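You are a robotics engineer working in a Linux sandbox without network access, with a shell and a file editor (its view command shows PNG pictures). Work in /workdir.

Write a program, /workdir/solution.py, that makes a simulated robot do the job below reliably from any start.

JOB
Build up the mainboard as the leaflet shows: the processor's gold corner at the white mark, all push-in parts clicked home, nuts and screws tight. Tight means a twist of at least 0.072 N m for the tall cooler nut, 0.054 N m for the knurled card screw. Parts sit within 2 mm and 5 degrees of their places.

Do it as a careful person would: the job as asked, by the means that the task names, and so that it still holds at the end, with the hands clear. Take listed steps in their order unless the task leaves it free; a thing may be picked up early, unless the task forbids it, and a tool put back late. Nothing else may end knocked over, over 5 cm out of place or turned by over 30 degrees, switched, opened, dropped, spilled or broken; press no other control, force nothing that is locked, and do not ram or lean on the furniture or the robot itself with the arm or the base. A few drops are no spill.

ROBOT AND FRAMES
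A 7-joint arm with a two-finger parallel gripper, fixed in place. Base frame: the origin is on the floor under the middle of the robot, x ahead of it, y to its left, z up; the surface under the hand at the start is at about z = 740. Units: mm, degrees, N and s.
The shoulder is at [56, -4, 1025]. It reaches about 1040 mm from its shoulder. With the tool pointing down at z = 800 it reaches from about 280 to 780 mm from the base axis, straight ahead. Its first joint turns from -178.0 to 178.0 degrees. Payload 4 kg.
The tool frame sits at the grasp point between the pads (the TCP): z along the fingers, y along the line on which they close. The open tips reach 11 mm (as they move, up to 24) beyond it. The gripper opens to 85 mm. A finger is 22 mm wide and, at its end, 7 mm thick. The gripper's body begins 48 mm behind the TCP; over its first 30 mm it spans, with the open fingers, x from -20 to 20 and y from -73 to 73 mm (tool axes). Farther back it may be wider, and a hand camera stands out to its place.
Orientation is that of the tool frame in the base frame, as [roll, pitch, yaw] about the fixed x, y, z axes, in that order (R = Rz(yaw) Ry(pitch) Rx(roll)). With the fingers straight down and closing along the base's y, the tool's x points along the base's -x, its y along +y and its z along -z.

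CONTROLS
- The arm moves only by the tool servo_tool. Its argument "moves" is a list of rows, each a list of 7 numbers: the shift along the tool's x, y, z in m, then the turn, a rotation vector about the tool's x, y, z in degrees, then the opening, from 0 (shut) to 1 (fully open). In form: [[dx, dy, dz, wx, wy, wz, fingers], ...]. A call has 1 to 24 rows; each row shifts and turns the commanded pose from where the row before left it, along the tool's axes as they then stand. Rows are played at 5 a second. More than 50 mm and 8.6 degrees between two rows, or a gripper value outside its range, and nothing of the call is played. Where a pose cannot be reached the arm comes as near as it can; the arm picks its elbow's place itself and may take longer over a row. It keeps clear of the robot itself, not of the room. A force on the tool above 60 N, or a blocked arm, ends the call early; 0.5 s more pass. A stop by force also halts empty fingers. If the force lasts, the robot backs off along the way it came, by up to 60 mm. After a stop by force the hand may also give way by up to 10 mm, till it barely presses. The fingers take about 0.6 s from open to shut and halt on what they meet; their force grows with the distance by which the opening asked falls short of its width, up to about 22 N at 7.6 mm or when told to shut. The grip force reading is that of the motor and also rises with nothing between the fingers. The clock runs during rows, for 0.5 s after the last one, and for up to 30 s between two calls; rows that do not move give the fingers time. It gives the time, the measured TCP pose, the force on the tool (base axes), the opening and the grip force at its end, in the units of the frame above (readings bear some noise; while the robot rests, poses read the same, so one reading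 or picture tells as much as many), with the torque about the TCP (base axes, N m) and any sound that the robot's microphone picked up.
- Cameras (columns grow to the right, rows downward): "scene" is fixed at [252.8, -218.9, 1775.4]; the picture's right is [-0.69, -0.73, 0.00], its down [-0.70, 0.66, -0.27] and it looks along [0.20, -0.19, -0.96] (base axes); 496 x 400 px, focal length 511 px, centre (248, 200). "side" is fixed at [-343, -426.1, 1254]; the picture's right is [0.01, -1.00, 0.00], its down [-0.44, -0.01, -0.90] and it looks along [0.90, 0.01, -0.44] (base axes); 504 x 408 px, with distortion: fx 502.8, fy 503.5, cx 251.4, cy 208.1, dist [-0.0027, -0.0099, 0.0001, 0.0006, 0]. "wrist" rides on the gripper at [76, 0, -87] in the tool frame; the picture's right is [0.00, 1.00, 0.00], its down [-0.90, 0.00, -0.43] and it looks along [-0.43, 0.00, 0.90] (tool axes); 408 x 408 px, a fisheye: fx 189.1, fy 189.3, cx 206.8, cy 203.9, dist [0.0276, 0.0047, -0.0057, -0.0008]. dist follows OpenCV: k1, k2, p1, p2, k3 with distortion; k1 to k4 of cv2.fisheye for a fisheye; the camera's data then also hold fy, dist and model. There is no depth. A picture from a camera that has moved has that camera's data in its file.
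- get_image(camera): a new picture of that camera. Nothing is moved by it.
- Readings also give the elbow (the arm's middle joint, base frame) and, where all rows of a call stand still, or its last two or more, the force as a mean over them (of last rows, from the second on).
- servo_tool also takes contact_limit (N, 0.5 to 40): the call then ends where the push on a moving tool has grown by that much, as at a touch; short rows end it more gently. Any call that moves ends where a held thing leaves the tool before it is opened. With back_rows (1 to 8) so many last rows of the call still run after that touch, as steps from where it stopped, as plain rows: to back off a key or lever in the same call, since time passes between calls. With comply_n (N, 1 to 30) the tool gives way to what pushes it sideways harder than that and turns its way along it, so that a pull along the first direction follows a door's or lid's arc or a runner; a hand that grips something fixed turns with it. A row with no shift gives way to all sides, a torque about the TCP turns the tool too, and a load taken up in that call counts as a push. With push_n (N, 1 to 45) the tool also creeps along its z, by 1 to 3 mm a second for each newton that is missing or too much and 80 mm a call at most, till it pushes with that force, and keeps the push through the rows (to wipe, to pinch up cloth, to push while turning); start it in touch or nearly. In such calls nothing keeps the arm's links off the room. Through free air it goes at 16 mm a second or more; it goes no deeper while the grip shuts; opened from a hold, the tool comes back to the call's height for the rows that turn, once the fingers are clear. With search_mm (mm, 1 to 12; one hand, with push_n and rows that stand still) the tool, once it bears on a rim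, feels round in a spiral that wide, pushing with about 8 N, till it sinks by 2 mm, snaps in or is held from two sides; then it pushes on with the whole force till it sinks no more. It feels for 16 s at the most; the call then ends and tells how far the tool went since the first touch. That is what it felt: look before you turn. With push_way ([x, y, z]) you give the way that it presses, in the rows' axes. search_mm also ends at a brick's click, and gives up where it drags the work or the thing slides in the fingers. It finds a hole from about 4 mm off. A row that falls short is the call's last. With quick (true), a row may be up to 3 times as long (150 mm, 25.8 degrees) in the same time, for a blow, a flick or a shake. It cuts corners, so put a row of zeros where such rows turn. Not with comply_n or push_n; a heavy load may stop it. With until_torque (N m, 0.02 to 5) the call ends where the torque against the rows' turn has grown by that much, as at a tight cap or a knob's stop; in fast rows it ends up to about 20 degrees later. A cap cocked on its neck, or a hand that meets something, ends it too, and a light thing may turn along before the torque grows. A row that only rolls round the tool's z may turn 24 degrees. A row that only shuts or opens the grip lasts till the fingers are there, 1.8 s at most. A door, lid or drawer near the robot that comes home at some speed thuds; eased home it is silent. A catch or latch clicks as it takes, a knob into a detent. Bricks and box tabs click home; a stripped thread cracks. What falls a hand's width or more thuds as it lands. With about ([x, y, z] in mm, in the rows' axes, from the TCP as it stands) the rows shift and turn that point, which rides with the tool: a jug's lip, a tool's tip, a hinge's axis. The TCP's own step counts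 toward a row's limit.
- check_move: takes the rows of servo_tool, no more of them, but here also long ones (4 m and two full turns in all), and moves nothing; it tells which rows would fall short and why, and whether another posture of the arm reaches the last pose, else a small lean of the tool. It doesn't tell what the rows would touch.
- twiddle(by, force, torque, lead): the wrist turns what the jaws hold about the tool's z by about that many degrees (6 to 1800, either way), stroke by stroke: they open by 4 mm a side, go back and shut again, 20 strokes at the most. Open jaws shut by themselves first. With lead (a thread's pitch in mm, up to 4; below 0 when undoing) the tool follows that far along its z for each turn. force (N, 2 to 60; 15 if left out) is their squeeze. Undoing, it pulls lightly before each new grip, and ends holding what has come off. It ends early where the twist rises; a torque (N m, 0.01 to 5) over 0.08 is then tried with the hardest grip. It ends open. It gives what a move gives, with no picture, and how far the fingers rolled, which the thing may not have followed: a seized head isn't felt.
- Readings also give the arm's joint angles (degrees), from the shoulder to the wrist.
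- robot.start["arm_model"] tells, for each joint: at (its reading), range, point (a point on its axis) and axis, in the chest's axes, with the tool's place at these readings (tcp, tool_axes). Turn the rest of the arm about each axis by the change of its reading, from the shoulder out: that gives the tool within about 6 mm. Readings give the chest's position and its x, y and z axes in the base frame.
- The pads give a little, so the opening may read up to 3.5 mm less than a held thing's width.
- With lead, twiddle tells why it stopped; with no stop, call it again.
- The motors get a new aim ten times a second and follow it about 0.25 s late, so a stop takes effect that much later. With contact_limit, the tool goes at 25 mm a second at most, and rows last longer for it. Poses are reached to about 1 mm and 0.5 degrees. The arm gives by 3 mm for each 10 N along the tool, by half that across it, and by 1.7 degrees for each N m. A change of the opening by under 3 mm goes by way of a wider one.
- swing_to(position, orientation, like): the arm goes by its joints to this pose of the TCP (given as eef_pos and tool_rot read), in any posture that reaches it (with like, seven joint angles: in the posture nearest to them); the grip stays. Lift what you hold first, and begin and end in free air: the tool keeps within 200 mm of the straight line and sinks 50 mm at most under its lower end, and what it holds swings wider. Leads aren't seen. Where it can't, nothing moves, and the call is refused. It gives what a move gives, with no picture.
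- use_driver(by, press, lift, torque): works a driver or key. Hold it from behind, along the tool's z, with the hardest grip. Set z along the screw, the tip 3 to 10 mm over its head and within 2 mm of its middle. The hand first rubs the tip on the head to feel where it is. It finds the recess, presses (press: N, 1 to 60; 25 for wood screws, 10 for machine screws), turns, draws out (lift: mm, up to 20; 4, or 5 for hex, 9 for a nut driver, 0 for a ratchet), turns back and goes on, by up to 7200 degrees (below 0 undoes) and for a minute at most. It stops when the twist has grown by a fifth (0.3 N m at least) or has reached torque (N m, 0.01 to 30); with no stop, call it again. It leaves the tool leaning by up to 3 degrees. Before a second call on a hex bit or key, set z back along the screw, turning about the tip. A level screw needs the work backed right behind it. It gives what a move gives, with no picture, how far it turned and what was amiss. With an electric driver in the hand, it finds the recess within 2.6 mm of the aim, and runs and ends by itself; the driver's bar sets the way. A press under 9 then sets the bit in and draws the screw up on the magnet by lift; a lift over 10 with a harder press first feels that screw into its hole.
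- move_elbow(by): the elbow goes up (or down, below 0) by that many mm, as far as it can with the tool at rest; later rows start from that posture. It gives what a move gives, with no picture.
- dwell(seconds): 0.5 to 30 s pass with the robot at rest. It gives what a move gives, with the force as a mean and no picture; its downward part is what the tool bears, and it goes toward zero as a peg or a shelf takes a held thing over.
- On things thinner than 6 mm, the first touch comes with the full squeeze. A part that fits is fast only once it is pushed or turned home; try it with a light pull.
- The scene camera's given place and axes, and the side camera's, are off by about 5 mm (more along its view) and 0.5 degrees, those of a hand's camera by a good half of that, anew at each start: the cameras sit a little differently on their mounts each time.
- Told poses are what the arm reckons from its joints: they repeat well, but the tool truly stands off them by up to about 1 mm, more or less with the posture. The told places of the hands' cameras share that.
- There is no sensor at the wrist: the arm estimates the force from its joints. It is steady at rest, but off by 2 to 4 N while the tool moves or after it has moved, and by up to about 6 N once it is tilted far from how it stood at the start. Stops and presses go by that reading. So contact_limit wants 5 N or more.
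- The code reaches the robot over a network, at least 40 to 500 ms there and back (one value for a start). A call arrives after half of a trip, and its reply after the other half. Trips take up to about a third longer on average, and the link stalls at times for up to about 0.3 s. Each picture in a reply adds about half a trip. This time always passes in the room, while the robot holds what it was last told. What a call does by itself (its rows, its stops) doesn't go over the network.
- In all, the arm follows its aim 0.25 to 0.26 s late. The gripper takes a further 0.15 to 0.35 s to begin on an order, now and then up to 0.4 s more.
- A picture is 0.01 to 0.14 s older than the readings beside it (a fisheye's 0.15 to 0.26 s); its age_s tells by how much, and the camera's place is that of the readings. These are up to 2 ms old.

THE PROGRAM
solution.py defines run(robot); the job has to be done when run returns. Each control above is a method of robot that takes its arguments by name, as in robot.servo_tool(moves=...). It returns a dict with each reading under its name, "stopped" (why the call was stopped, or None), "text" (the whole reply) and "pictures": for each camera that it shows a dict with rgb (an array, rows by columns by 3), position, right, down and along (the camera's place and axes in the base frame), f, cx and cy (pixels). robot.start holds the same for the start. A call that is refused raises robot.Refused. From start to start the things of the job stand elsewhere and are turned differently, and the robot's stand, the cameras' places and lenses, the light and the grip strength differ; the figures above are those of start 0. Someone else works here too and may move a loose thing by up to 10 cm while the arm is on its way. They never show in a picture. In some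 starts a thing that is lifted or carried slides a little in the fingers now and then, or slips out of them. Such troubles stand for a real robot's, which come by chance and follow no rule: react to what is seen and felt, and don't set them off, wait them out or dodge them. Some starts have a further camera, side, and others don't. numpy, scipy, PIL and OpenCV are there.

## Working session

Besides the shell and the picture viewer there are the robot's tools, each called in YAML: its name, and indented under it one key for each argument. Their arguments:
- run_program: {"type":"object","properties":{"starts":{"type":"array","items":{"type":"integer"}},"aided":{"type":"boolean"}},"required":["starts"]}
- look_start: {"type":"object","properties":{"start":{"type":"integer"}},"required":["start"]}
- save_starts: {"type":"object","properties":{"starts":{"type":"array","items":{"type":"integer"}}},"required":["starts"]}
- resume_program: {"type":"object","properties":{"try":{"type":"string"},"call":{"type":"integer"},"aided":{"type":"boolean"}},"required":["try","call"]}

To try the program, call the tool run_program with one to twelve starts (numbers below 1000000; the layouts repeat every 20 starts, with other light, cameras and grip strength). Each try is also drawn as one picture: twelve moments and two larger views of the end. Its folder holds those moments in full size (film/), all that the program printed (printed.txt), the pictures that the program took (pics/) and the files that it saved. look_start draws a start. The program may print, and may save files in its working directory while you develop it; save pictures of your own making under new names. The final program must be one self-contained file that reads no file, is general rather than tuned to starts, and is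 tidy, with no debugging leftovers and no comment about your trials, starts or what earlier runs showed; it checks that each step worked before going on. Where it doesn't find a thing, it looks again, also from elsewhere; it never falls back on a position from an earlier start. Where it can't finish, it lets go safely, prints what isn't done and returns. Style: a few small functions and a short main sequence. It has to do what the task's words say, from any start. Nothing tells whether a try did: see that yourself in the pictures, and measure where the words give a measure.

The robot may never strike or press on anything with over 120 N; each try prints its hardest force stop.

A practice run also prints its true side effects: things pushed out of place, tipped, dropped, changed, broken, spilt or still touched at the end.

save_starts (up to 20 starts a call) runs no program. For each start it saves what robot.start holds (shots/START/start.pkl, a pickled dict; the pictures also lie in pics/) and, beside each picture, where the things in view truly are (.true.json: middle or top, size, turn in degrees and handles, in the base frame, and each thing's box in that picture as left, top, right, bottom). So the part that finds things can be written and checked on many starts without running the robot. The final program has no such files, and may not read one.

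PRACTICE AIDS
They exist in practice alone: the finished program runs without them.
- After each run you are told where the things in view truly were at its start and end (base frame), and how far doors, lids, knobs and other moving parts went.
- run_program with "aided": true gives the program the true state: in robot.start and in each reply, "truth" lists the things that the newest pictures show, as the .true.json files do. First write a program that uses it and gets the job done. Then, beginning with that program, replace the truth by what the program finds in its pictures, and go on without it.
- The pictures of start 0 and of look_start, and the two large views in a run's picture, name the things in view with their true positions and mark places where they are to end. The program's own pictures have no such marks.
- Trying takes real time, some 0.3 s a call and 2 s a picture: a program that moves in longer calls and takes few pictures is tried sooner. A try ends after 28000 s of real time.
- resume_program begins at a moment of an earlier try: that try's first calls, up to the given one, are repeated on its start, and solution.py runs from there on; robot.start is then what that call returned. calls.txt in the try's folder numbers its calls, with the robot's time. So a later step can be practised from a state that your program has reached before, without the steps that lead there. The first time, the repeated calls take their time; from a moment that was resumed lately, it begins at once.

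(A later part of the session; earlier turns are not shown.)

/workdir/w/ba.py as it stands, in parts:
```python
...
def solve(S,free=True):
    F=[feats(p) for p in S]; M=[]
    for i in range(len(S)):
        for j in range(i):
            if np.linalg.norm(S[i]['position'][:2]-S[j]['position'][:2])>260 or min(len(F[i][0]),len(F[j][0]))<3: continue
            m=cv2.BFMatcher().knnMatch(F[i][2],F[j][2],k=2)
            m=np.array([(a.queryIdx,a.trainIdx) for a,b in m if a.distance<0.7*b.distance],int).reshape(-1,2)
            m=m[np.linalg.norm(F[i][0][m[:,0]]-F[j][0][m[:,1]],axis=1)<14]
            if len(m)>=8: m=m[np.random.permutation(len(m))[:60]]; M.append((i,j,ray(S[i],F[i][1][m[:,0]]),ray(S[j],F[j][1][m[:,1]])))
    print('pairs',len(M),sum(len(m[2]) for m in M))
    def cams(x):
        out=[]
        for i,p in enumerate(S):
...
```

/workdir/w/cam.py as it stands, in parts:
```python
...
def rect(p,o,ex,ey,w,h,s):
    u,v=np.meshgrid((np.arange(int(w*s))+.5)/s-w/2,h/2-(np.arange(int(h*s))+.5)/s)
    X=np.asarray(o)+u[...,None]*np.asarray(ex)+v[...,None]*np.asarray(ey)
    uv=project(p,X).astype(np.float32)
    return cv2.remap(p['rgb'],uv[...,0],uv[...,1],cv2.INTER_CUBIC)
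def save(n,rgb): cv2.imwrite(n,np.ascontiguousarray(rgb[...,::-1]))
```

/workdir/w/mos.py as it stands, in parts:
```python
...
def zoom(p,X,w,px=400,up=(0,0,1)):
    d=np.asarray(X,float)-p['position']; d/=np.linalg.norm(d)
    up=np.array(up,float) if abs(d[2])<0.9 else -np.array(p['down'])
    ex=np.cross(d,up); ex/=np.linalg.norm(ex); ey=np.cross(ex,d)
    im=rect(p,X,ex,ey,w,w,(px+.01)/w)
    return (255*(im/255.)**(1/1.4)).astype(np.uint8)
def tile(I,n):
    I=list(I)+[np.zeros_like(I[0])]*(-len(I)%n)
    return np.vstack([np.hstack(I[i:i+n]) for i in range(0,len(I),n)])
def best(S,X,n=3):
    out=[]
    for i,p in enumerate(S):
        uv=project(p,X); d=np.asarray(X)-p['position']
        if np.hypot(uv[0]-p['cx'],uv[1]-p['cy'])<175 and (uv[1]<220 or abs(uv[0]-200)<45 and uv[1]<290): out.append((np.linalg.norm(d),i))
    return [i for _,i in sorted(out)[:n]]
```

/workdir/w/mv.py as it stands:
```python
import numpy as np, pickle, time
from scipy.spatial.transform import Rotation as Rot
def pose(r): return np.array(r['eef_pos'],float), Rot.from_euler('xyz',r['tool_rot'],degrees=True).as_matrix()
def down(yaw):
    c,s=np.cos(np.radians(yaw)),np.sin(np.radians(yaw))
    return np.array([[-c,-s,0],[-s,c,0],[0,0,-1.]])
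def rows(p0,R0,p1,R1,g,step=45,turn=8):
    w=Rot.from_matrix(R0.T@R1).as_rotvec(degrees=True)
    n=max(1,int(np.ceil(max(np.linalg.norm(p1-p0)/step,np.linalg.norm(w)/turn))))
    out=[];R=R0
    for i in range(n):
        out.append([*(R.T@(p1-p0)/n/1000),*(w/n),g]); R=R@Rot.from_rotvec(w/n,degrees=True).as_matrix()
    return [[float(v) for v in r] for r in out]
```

View /workdir/w/t.png

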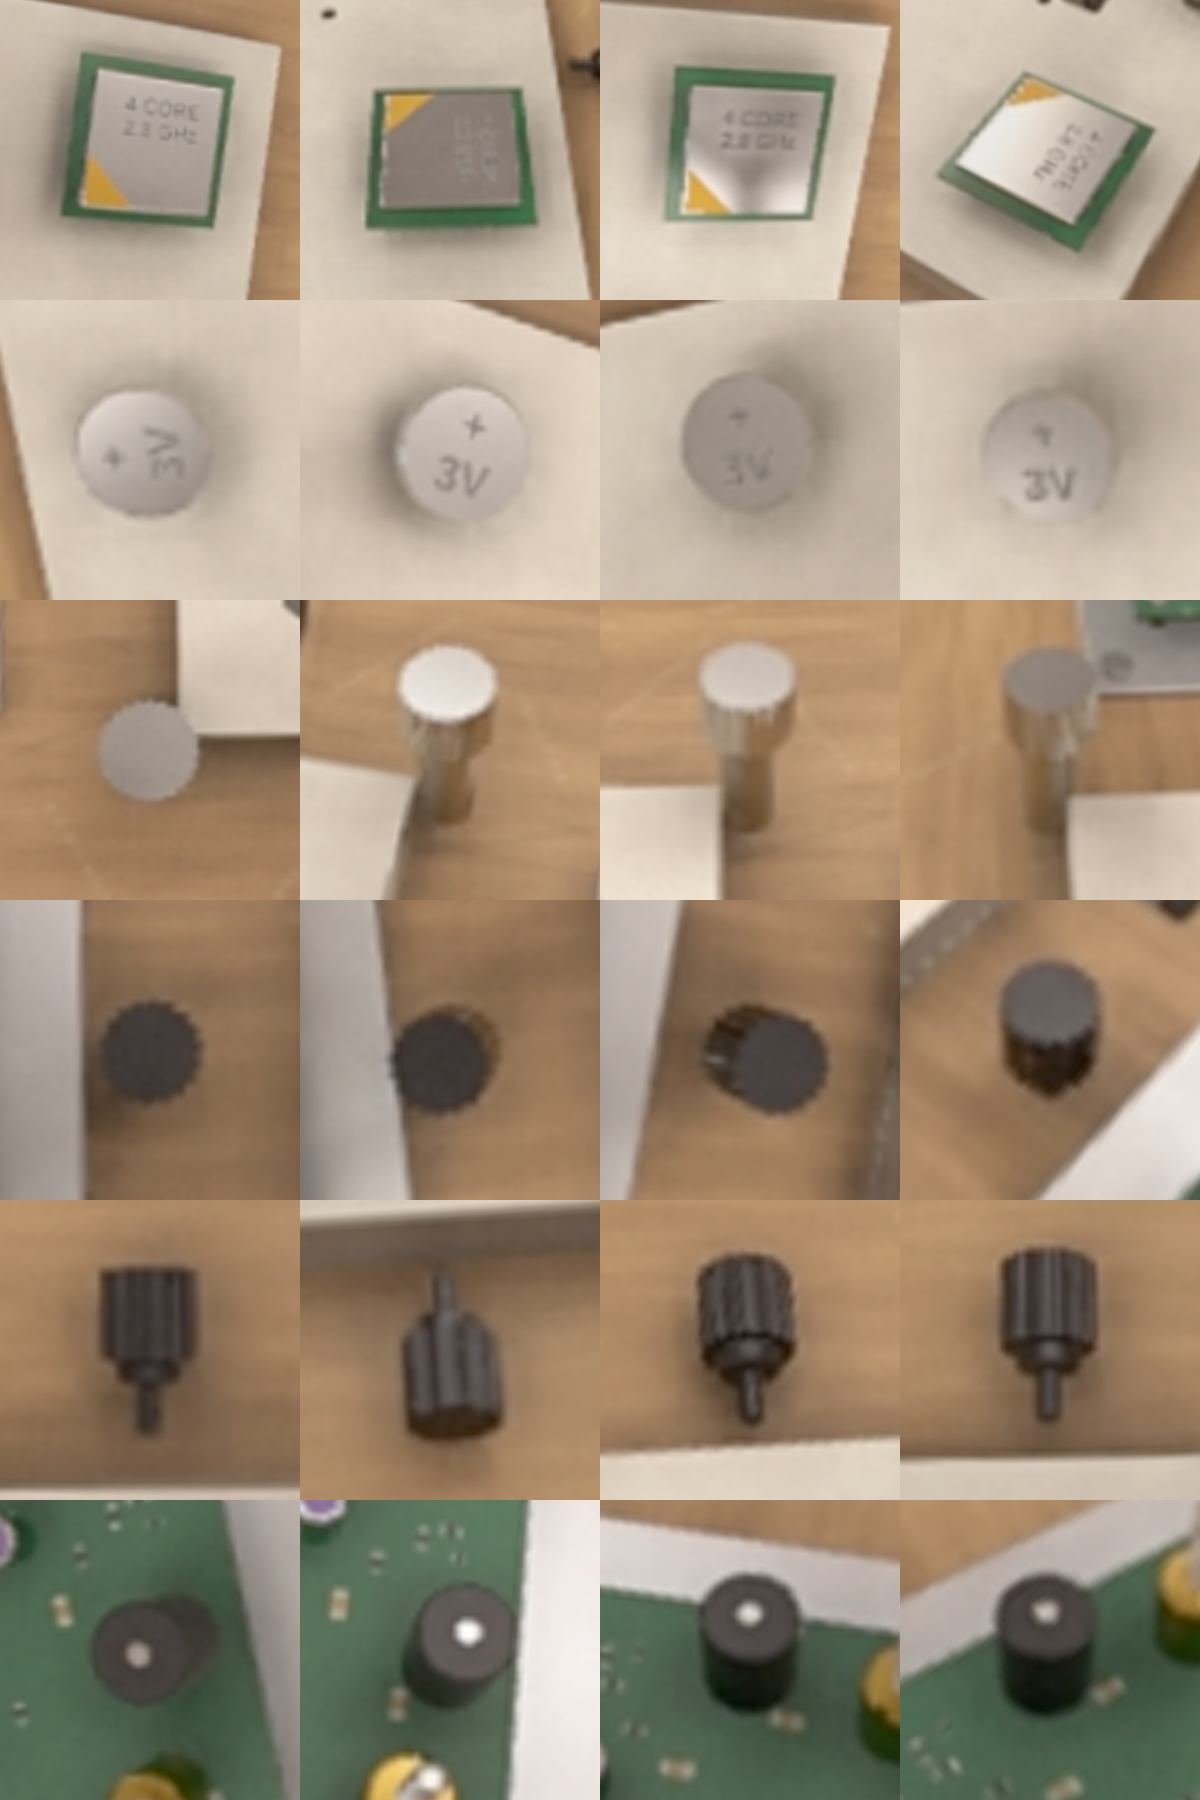

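```bash
cd /workdir/w; python3 -c "
from mos import *
S=pickle.load(open('../runs/006_start0/cal.pkl','rb'))
I=[]
for X,w in [([560,-167,757],150),([716,-157,747],80),([558,-65,748],60),([443,-147,751],90),([390,-655,763],170),([373,-281,761],130)]:
    for i in best(S,X,4): I.append(zoom(S[i],X,w,340))
save('t.png',tile(I,4))
"
```

```text
(no output)
```

View /workdir/w/t.png

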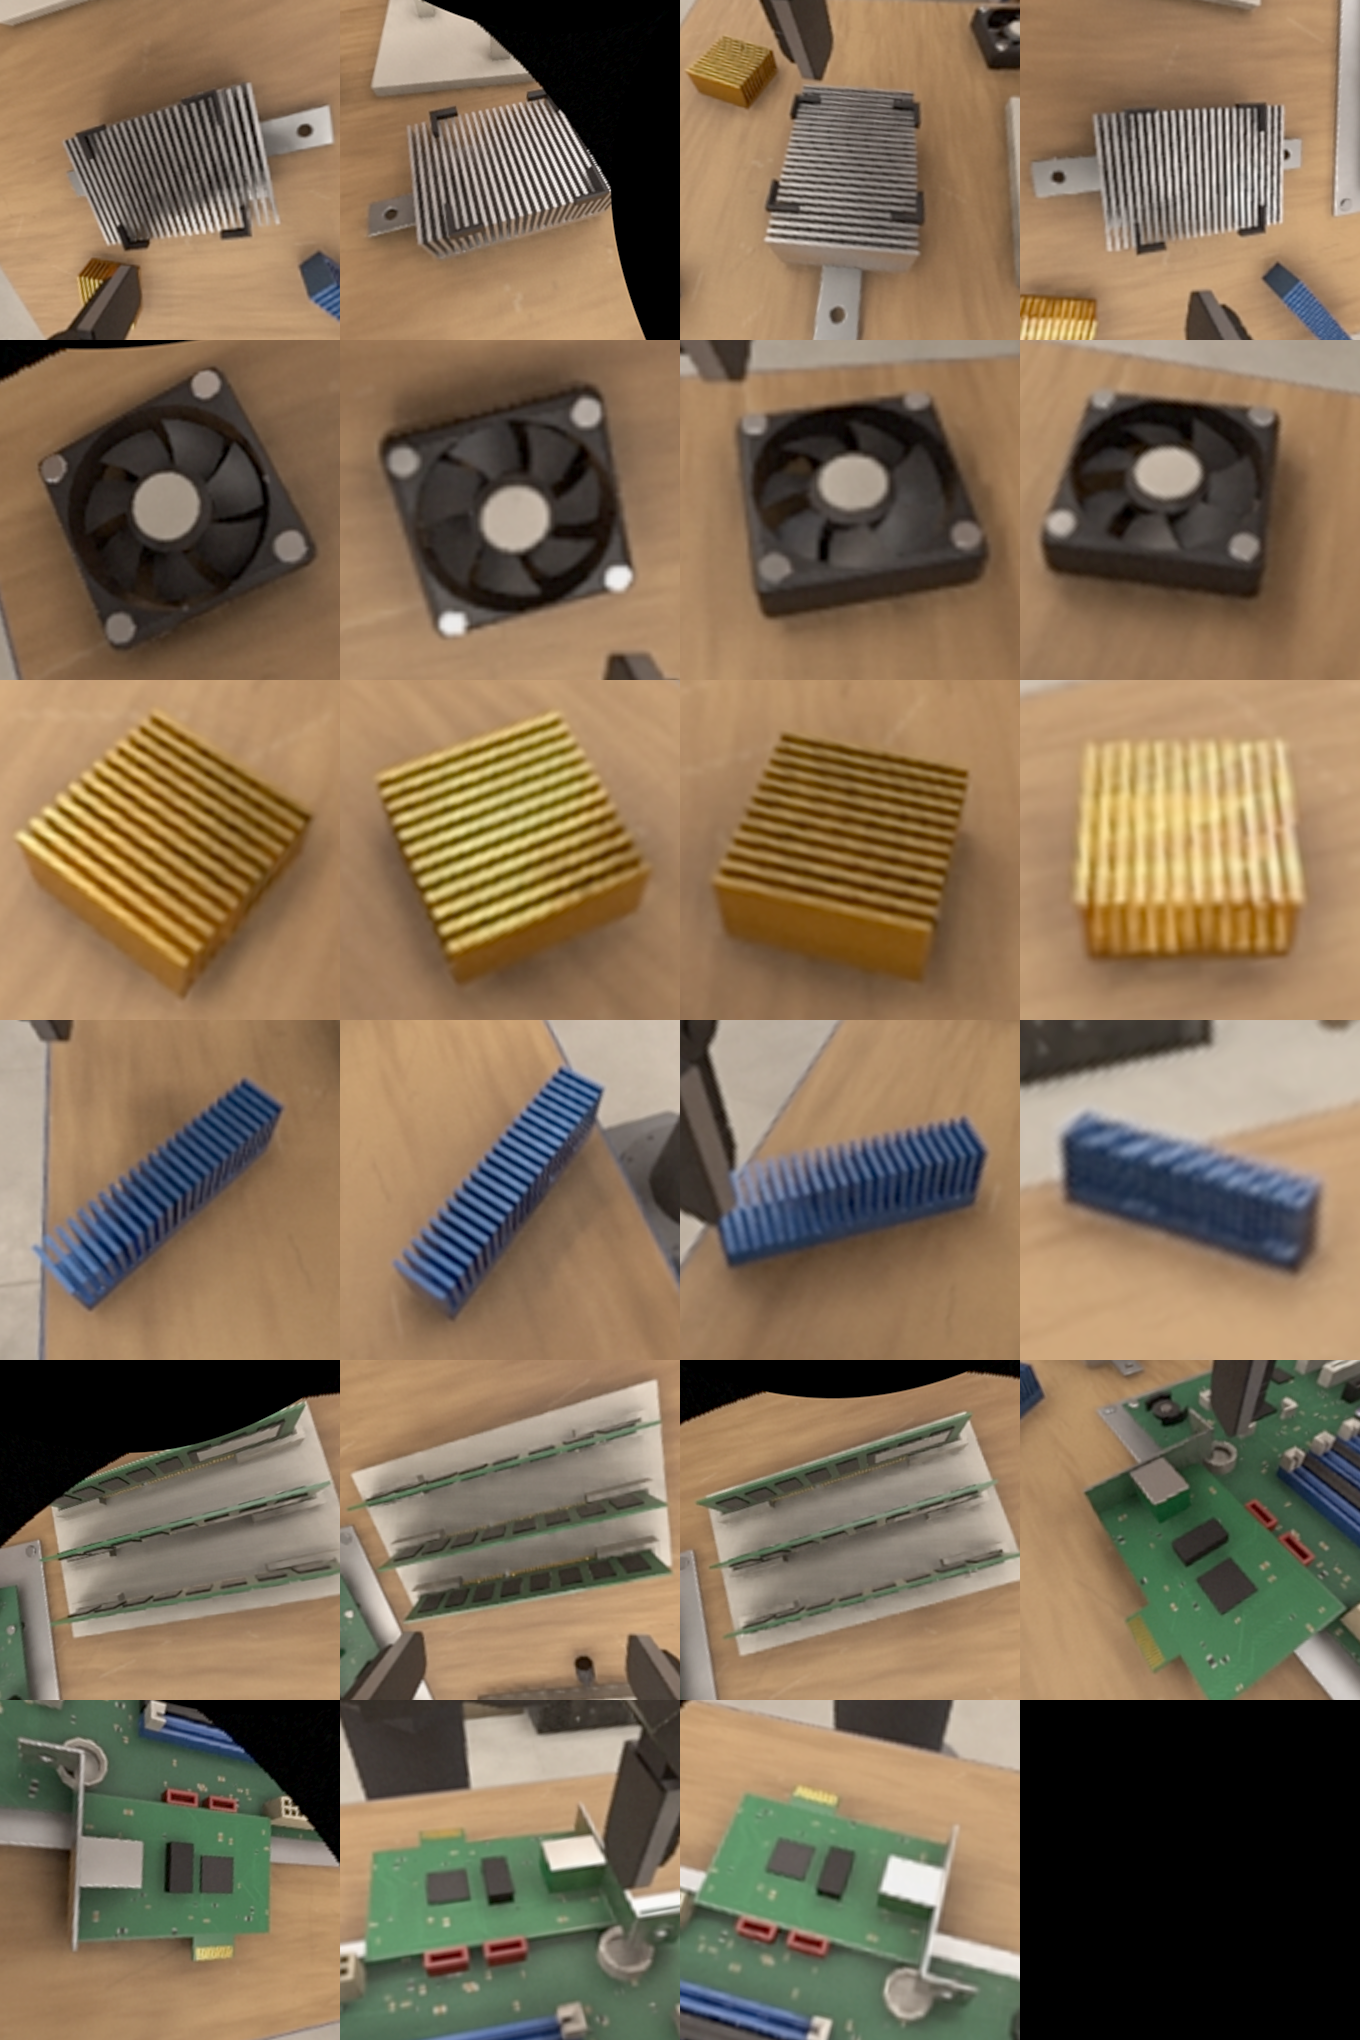

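```bash
cd /workdir
cat /workdir/w/mv.py > /workdir/solution.py; cat >> /workdir/solution.py <<'E'
CAM=np.array([76,0,-87.])
def run(robot):
    st={'r':robot.start}; st['p'],st['R']=pose(robot.start); shots=[]; other=[]
    def go(p,R,g=1):
        p=np.array(p,float)
        rs=rows(st['p'],st['R'],p,R,g)
        for i in range(0,len(rs),24):
            st['r']=robot.servo_tool(moves=rs[i:i+24])
        st['p'],st['R']=p,R
        st['r']=robot.dwell(seconds=0.5)
        if st['r']['stopped'] or np.linalg.norm(pose(st['r'])[0]-p)>4: print('STOP',len(shots),p,st['r']['text']); st['p'],st['R']=pose(st['r'])
    def snap(tag,cam='wrist',L=shots):
        r=robot.get_image(camera=cam); L.append(dict(r['pictures'][cam],tag=tag,tcp=pose(st['r']),grip=st['r']['grip_width'],q=st['r']['joint angles'])); return r
    def tilt(yaw,t): return down(yaw)@Rot.from_euler('y',t,degrees=True).as_matrix()
    def look(tag,c,yaw,back,z,t=0):
        R=tilt(yaw,t); x=down(yaw)[:,0]
        cam=np.array([c[0],c[1],z])+x*back
        p=cam-R@CAM
        go(p,R); snap(tag)
    go([400,-350,1000],down(45))
    a=np.radians(-135); ex=np.array([np.cos(a),np.sin(a),0]); n=np.array([-np.sin(a),np.cos(a),0])
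    c=np.array([463,-393,0.])
    B=lambda u,v:c+ex*u+n*v
    go([560,-300,940],down(135))
    for u,v in [(-210,110),(-210,40),(-200,-10),(-140,60),(-75,135),(-75,70)]:
        look('stand',B(u,v),135,0,955)
    go([560,-300,940],down(45))
    for v in [110,30,-20]:
        look('stand',B(-205,v),45,90,950,-15)
    go([560,-300,940],down(225))
    for v in [-20,30,100]:
        look('stand',B(-205,v),225,60,950,-15)
    go([560,-300,940],down(135))
    go([500,-250,940],down(20))
    look('gfx',[708,-334],5,150,900,-30)
    look('gfx',[690,-370],5,150,920,-30)
    go([500,-350,940],down(5))
    look('frame',B(-75,135),5,130,915,-30)
    look('io',B(50,110),5,110,890,-25)
    look('slots',B(-70,40),5,70,890,-15)
    go([450,-450,900],down(5))
    look('rack',[390,-655],-15,150,870,-30)
    look('rack',[350,-690],-15,130,870,-30)
    go([250,-450,900],down(0))
    look('tray',[250,-550],0,170,850,-35)
    look('tray',[210,-470],0,150,850,-35)
    go([250,-450,900],down(135))
    for g in [1,.75,.5,.25,.1,0]:
        go([225,-490,800],down(135),g); go([225,-490,800],down(135),g); snap('grip')
    go([450,-400,1000],down(135))
    o=np.array([804,-423,741.]); a=np.radians(-134.5); ex=np.array([np.cos(a),np.sin(a),0]); n=np.array([-np.sin(a),np.cos(a),0])
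    lean=np.radians(28.4); ey=n*np.sin(lean)+np.array([0,0,np.cos(lean)]); ez=np.cross(ex,ey)
    th=np.radians(-12); z=-ez*np.cos(th)-ey*np.sin(th); x=ey*np.cos(th)-ez*np.sin(th); R=np.array([x,np.cross(z,x),z]).T
    cam=o+ex*55+ey*220+ez*135;go(cam-R@CAM,R)
    for s,u in [(140,55),(140,160),(115,260),(115,365)]:
        cam=o+ex*u+ey*s+ez*130
        go(cam-R@CAM,R); snap('leaf',L=other)
    go([450,-400,1000],down(135))
    go([200,-420,1050],down(45))
    for yaw,g in [(0,1),(0,.5),(0,0),(90,0)]:
        go([-20,-426,1000],down(yaw),g);go([-20,-426,1000],down(yaw),g); snap('body','side',other)
    pickle.dump(shots,open('shots.pkl','wb'));pickle.dump(other,open('other.pkl','wb'))
E
```

```text
(no output)
```

run_program:
  starts: [0]

```text
start 0: the program ran to its end; ended at 166 s after 153 calls; force stops 0; side effects: none; picture: runs/007_start0/film.png
truly, at the start (base frame, mm): processor middle [226.0, -580.0, 763.0], turned -135.0 degrees; processor heat sink middle [560.0, -167.0, 757.0], turned -136.0 degrees; coin cell middle [288.0, -528.0, 763.0], turned -135.0 degrees; beeper middle [417.0, -505.0, 758.0], turned -15.0 degrees; tall cooler nut middle [242.0, -411.0, 759.0], turned -170.0 degrees; tall cooler nut middle [179.0, -435.0, 759.0], turned 159.0 degrees; small cooler fan middle [716.0, -157.0, 747.0], turned 141.0 degrees; square chipset heat sink middle [558.0, -65.0, 748.0], turned -154.0 degrees; long regulator heat sink middle [443.0, -147.0, 751.0], turned -8.0 degrees; long memory card middle [367.0, -633.0, 763.0], turned -133.0 degrees; long memory card middle [390.0, -655.0, 763.0], turned -133.0 degrees; long memory card middle [414.0, -677.0, 763.0], turned -133.0 degrees; graphics card middle [708.0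, -334.0, 785.0], turned -22.0 degrees; knurled card screw middle [321.0, -460.0, 751.0], turned -151.0 degrees; network card middle [373.0, -281.0, 761.0], turned -68.0 degrees; knurled card screw middle [287.0, -586.0, 746.0], turned 45.0 degrees
truly, at the end (base frame, mm): processor middle [226.0, -580.0, 763.0], turned -135.0 degrees; processor heat sink middle [560.0, -167.0, 757.0], turned -136.0 degrees; coin cell middle [288.0, -528.0, 763.0], turned -135.0 degrees; beeper middle [417.0, -505.0, 758.0], turned -15.0 degrees; tall cooler nut middle [242.0, -411.0, 759.0], turned -170.0 degrees; tall cooler nut middle [179.0, -435.0, 759.0], turned 159.0 degrees; small cooler fan middle [716.0, -157.0, 747.0], turned 141.0 degrees; square chipset heat sink middle [558.0, -65.0, 748.0], turned -154.0 degrees; long regulator heat sink middle [443.0, -147.0, 751.0], turned -8.0 degrees; long memory card middle [367.0, -633.0, 763.0], turned -133.0 degrees; long memory card middle [390.0, -655.0, 763.0], turned -133.0 degrees; long memory card middle [414.0, -677.0, 763.0], turned -133.0 degrees; graphics card middle [729.0, -341.0, 776.0], turned 109.0 degrees; knurled card screw middle [321.0, -460.0, 751.0], turned -151.0 degrees; network card middle [373.0, -281.0, 761.0], turned -68.0 degrees; knurled card screw middle [287.0, -586.0, 746.0], turned 45.0 degrees
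, 1035.2]
tool_rot: [-179.4, -0.4, -123.2]
ft_force: [-1.1, -0.9, -1.3]
mean force: [-1.06, -0.89, -1.24]
torque: [0.21, -0.18, 0.11]
grip_width: 85.1
gripper_force: 0.1
joint angles: [-27.5, 64.0, 119.2, 86.8, 117.1, -117.2, -175.4]
elbow: [391.0, -189.0, 1204.1]
chest position: [-0.0, -0.0, 1024.7]
chest axes: [[1.0, 0.0, 0.0], [0.0, 1.0, 0.0], [0.0, 0.0, 1.0]]
STOP 27 [ -20. -426. 1000.] clock: 151.4
eef_pos: [198.5, -415.8, 1030.8]
tool_rot: [-179.3, -0.4, -127.3]
ft_force: [-0.7, -1.8, 1.4]
mean force: [-0.65, -1.76, 1.29]
torque: [0.3, 0.01, 0.17]
grip_width: 85.1
gripper_force: 0.1
joint angles: [-29.8, 64.7, 120.2, 88.8, 117.3, -117.3, -175.2]
elbow: [385.2, -203.0, 1200.0]
chest position: [-0.0, -0.0, 1024.7]
chest axes: [[1.0, 0.0, 0.0], [0.0, 1.0, 0.0], [0.0, 0.0, 1.0]]
STOP 27 [ -20. -426. 1000.] clock: 154.7
eef_pos: [185.9, -416.1, 1029.8]
tool_rot: [-179.2, -0.3, -129.9]
ft_force: [-0.4, -1.0, 0.7]
mean force: [-0.28, -0.96, 0.67]
torque: [0.01, 0.01, 0.17]
grip_width: 42.5
gripper_force: 0.0
joint angles: [-30.9, 64.5, 120.2, 89.6, 117.8, -116.9, -175.7]
elbow: [379.9, -209.1, 1201.1]
chest position: [-0.0, -0.0, 1024.7]
chest axes: [[1.0, 0.0, 0.0], [0.0, 1.0, 0.0], [0.0, 0.0, 1.0]]
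STOP 27 [ -20. -426. 1000.] clock: 156.6
eef_pos: [175.4, -415.6, 1027.8]
tool_rot: [-179.2, -0.3, -131.9]
ft_force: [-0.4, -0.3, 0.5]
mean force: [-0.51, -0.34, 0.48]
torque: [-0.09, 0.13, 0.14]
grip_width: 42.5
gripper_force: 0.0
joint angles: [-32.3, 65.3, 121.1, 90.5, 117.6, -117.5, -175.4]
elbow: [376.9, -218.0, 1196.1]
chest position: [-0.0, -0.0, 1024.7]
chest axes: [[1.0, 0.0, 0.0], [0.0, 1.0, 0.0], [0.0, 0.0, 1.0]]
STOP 27 [ -20. -426. 1000.] clock: 159.1
eef_pos: [164.7, -415.0, 1025.6]
tool_rot: [-179.2, -0.4, -133.8]
ft_force: [1.7, 0.7, -0.4]
mean force: [1.63, 0.58, -0.38]
torque: [-0.17, 0.35, 0.11]
grip_width: 0.0
gripper_force: 17.7
joint angles: [-33.2, 65.2, 121.0, 91.5, 118.1, -116.9, -175.4]
elbow: [373.0, -222.9, 1196.0]
chest position: [-0.0, -0.0, 1024.7]
chest axes: [[1.0, 0.0, 0.0], [0.0, 1.0, 0.0], [0.0, 0.0, 1.0]]
STOP 27 [ -20. -426. 1000.] clock: 160.9
eef_pos: [153.6, -415.2, 1024.0]
tool_rot: [-179.2, -0.4, -136.3]
ft_force: [0.9, -0.3, -0.8]
mean force: [0.95, -0.27, -0.95]
torque: [0.11, 0.05, 0.17]
grip_width: 0.0
gripper_force: 18.1
joint angles: [-34.7, 66.0, 122.0, 92.2, 117.8, -117.6, -175.5]
elbow: [369.2, -233.1, 1191.0]
chest position: [-0.0, -0.0, 1024.7]
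chest axes: [[1.0, 0.0, 0.0], [0.0, 1.0, 0.0], [0.0, 0.0, 1.0]]
```

```bash
cd /workdir; grep -E "STOP|joint angles" runs/007_start0/printed.txt | head -30; cd w; python3 -c "
import pickle
S=pickle.load(open('../runs/007_start0/shots.pkl','rb'))
for i,p in enumerate(S): print(i,p['tag'],p['tcp'][0].round(),p['q'])
"
```

```text
STOP 27 [ 775.60342434 -472.20652638  828.51037857] clock: 131.2
joint angles: [5.1, 92.7, 77.3, 78.5, 11.3, -28.2, -93.8]
STOP 27 [ 623.43604564 -610.0886331   806.51916425] clock: 137.4
joint angles: [-12.1, 99.4, 80.5, 85.6, 3.9, -53.6, -89.3]
STOP 27 [ 200. -420. 1050.] clock: 147.7
joint angles: [-25.7, 63.3, 117.8, 83.9, 116.7, -117.4, -175.2]
STOP 27 [ -20. -426. 1000.] clock: 149.5
joint angles: [-27.5, 64.0, 119.2, 86.8, 117.1, -117.2, -175.4]
STOP 27 [ -20. -426. 1000.] clock: 151.4
joint angles: [-29.8, 64.7, 120.2, 88.8, 117.3, -117.3, -175.2]
STOP 27 [ -20. -426. 1000.] clock: 154.7
joint angles: [-30.9, 64.5, 120.2, 89.6, 117.8, -116.9, -175.7]
STOP 27 [ -20. -426. 1000.] clock: 156.6
joint angles: [-32.3, 65.3, 121.1, 90.5, 117.6, -117.5, -175.4]
STOP 27 [ -20. -426. 1000.] clock: 159.1
joint angles: [-33.2, 65.2, 121.0, 91.5, 118.1, -116.9, -175.4]
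STOP 27 [ -20. -426. 1000.] clock: 160.9
joint angles: [-34.7, 66.0, 122.0, 92.2, 117.8, -117.6, -175.5]
0 stand [ 635. -268.  868.] [-34.1, 55.2, -22.8, 54.9, 19.4, 73.0, -30.2]
1 stand [ 586. -220.  868.] [-35.5, 46.9, -24.7, 73.6, 19.9, 63.6, -36.0]
2 stand [ 544. -191.  868.] [-36.3, 41.1, -25.0, 85.5, 19.2, 57.5, -38.5]
3 stand [ 551. -283.  868.] [-43.0, 46.5, -24.9, 74.5, 20.0, 63.2, -29.0]
4 stand [ 557. -382.  868.] [-47.2, 54.1, -23.3, 57.5, 19.7, 71.7, -18.3]
5 stand [ 512. -335.  867.] [-49.9, 46.1, -25.1, 75.4, 20.1, 62.8, -22.5]
6 stand [ 690. -322.  885.] [-35.8, 63.1, -9.4, 33.3, -6.3, 80.4, -102.3]
7 stand [ 633. -265.  885.] [-36.7, 49.4, -10.3, 62.9, -7.3, 64.3, -101.8]
8 stand [ 598. -230.  886.] [-36.7, 43.1, -10.8, 76.0, -8.3, 57.4, -101.7]
9 stand [ 568. -260.  885.] [-36.7, 53.4, -38.3, 64.3, 42.2, 82.7, 43.2]
10 stand [ 604. -295.  885.] [-34.4, 59.2, -36.5, 49.9, 43.1, 88.0, 50.2]
11 stand [ 653. -344.  885.] [-27.4, 72.5, -32.9, 14.9, 45.0, 101.2, 66.1]
12 gfx [ 667. -338.  861.] [-46.5, 49.5, -16.2, 75.8, -14.1, 34.1, -126.5]
13 gfx [ 650. -373.  882.] [-50.7, 49.2, -17.8, 72.3, -12.7, 39.2, -125.1]
14 frame [ 590. -438.  876.] [-59.7, 50.3, -18.8, 71.3, -14.6, 42.6, -115.9]
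15 io [ 501. -507.  842.] [-66.5, 53.6, -15.4, 67.6, -12.9, 48.9, -109.3]
16 slots [ 566. -371.  825.] [-45.9, 48.5, -7.8, 77.2, -7.0, 44.2, -129.1]
17 rack [ 351. -645.  832.] [-83.3, 57.3, -13.9, 63.9, -20.4, 46.7, -105.4]
18 rack [ 330. -685.  832.] [-84.2, 62.0, -12.4, 52.7, -19.9, 54.0, -105.2]
19 tray [ 192. -551.  822.] [-107.2, 53.1, -22.6, 82.5, -22.0, 50.6, -72.4]
20 tray [ 171. -471.  821.] [-114.8, 47.2, -26.5, 99.6, -23.4, 42.3, -66.2]
21 grip [ 225. -490.  800.] [-92.7, 50.1, -36.8, 89.3, 35.3, 52.6, -1.3]
22 grip [ 225. -490.  800.] [-92.7, 50.1, -36.8, 89.3, 35.3, 52.6, -1.3]
23 grip [ 225. -490.  800.] [-92.7, 50.1, -36.8, 89.3, 35.3, 52.6, -1.3]
24 grip [ 225. -490.  800.] [-92.7, 50.1, -36.8, 89.3, 35.3, 52.6, -1.3]
25 grip [ 225. -490.  800.] [-92.7, 50.1, -36.8, 89.3, 35.3, 52.6, -1.3]
26 grip [ 225. -490.  800.] [-92.7, 50.1, -36.8, 89.3, 35.3, 52.6, -1.3]
```

```bash
cd /workdir/w; python3 ba.py ../runs/007_start0 | tail -3; python3 -c "
from mos import *
S=pickle.load(open('../runs/007_start0/cal.pkl','rb'))
I=[]
for i in [0,1,6,7,10,11,12,13]: I.append(zoom(S[i],[708,-334,785],210,400))
for i in [14,15,16]: 
    I.append(zoom(S[i],[[610,-435,790],[500,-510,760],[540,-370,755]][i-14],150,400))
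I.append(zoom(S[17],[367,-633,760],170,400))
save('t.png',tile(I,4))
"
```

```text
 [-9.02153132e-01  1.15629401e-03 -4.31377886e-01]
 [-4.31354704e-01  1.43312426e-03  9.02147391e-01]]
pairs 83 2332/workdir/w/ba.py:40: RuntimeWarning: invalid value encountered in divide
  r.append(189*(np.cross(a,b)@t)/np.sqrt((np.cross(a,t)**2).sum(1)+(np.cross(b,t)**2).sum(1)))
Traceback (most recent call last):
  File "/workdir/w/ba.py", line 56, in <module>
    pickle.dump(solve(S),open(sys.argv[1]+'/cal.pkl','wb'))
                ~~~~~^^^
  File "/workdir/w/ba.py", line 44, in solve
    r=least_squares(res,np.zeros(6),loss='soft_l1',f_scale=0.3); print('hand-eye',r.x.round(3),np.median(abs(r.fun)))
ValueError: Residuals are not finite in the initial point.
Traceback (most recent call last):
  File "<string>", line 3, in <module>
    S=pickle.load(open('../runs/007_start0/cal.pkl','rb'))
                  ~~~~^^^^^^^^^^^^^^^^^^^^^^^^^^^^^^^^^^^
FileNotFoundError: [Errno 2] No such file or directory: '../runs/007_start0/cal.pkl'
```

View /workdir/w/t.png

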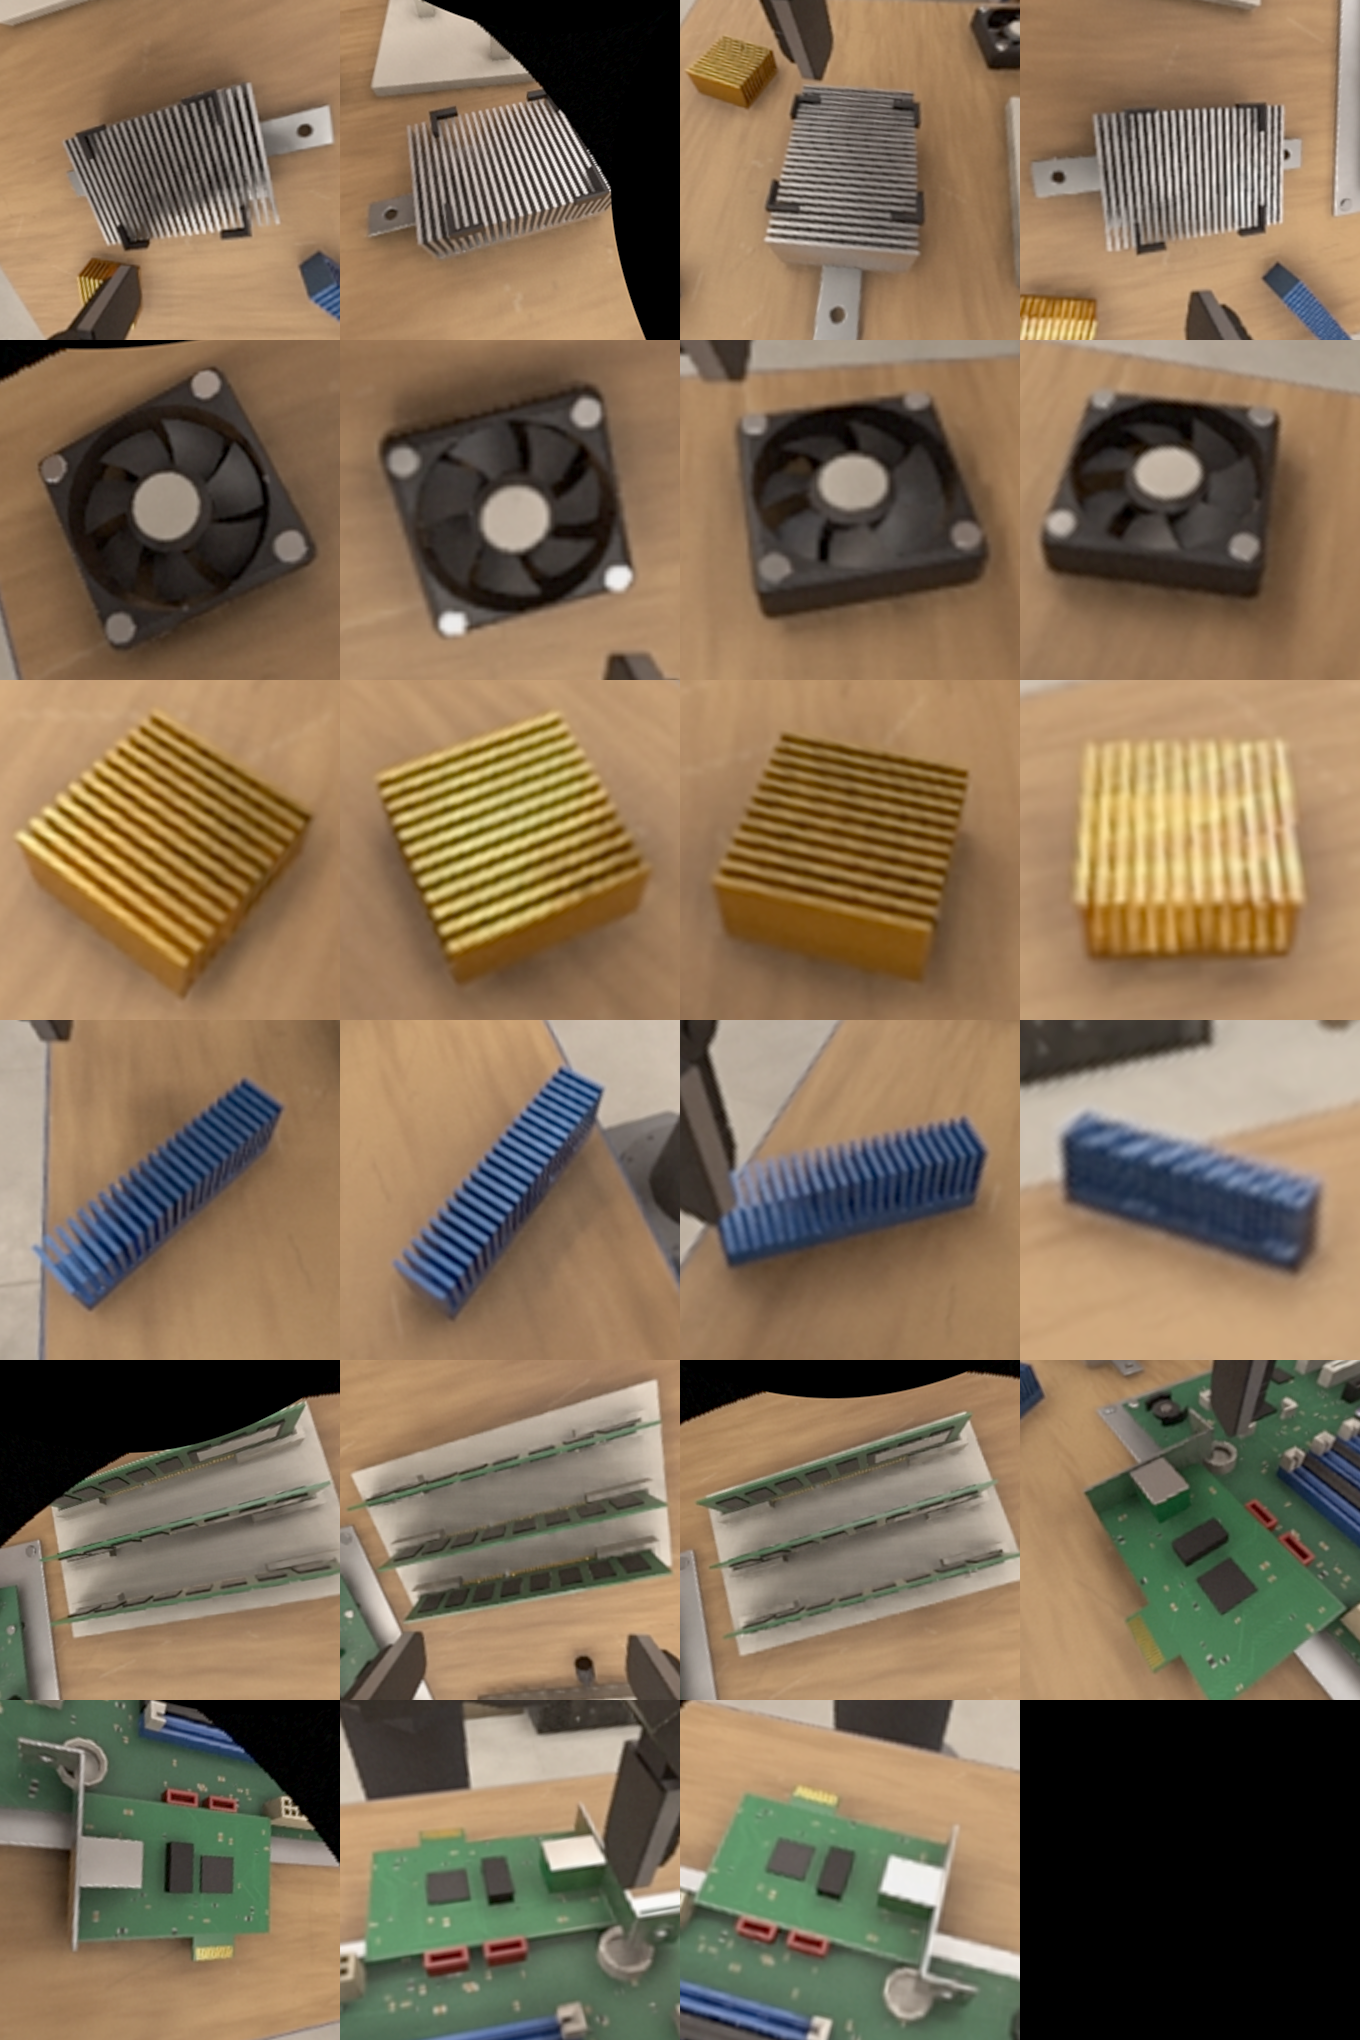

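```bash
cd /workdir/w; sed -i "s/\[:2\])>260 or/[:2])>260 or np.linalg.norm(S[i]['position']-S[j]['position'])<10 or/" ba.py; python3 ba.py ../runs/007_start0 | tail -2; python3 -c "
from mos import *
S=pickle.load(open('../runs/007_start0/cal.pkl','rb'))
I=[]
for i in [0,1,6,7,10,11,12,13]: I.append(zoom(S[i],[708,-334,785],210,380))
for i in [14,15,16]: 
    I.append(zoom(S[i],[[610,-435,790],[500,-510,760],[540,-370,755]][i-14],150,380))
I.append(zoom(S[17],[367,-633,760],170,380))
save('t2.png',tile(I,4))
"
```

```text
hand-eye [-0.748  4.185  3.588 -0.026  0.027  0.107] 0.18345570342616846
free [-1.222e+00  4.249e+00  3.441e+00  2.000e-03  1.420e-01  1.050e-01] 0.14093283636702786 [0.092 0.097 0.173 0.011 0.015 0.021]
```

View /workdir/w/t2.png

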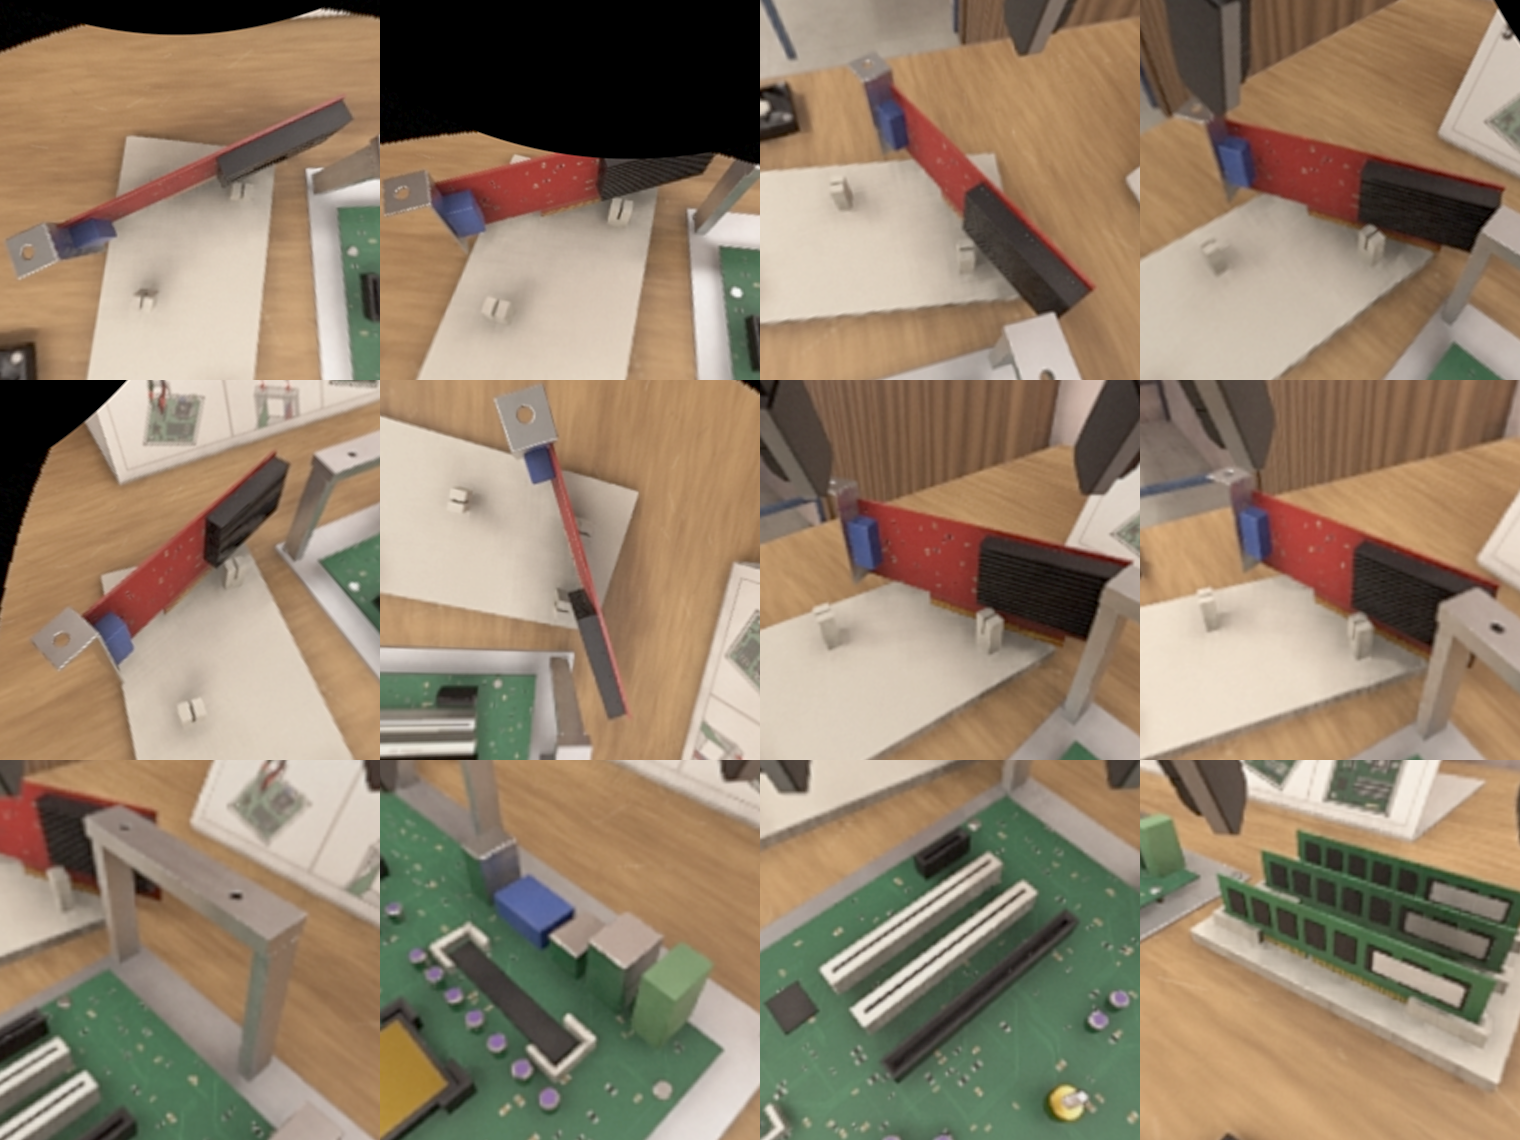

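```bash
cd /workdir/w
python3 -c "
from mos import *
S=pickle.load(open('../runs/007_start0/other.pkl','rb'))
o=np.array([804,-423,741.]); a=np.radians(-134.5); ex=np.array([np.cos(a),np.sin(a),0]); n=np.array([-np.sin(a),np.cos(a),0])
lean=np.radians(28.4); ey=n*np.sin(lean)+np.array([0,0,np.cos(lean)])
I=[rect(S[i],o+ex*u+ey*48,ex,ey,100,100,5) for i,u in enumerate([55,160,260,365])]
G=pickle.load(open('../runs/007_start0/cal.pkl','rb'))
J=[cv2.resize(G[i]['rgb'][180:380,105:305],(500,500),interpolation=cv2.INTER_CUBIC) for i in [21,24]]
save('t2.png',(255*(tile(I+J,3)/255)**.7).astype(np.uint8))
"
```

```text
(no output)
```

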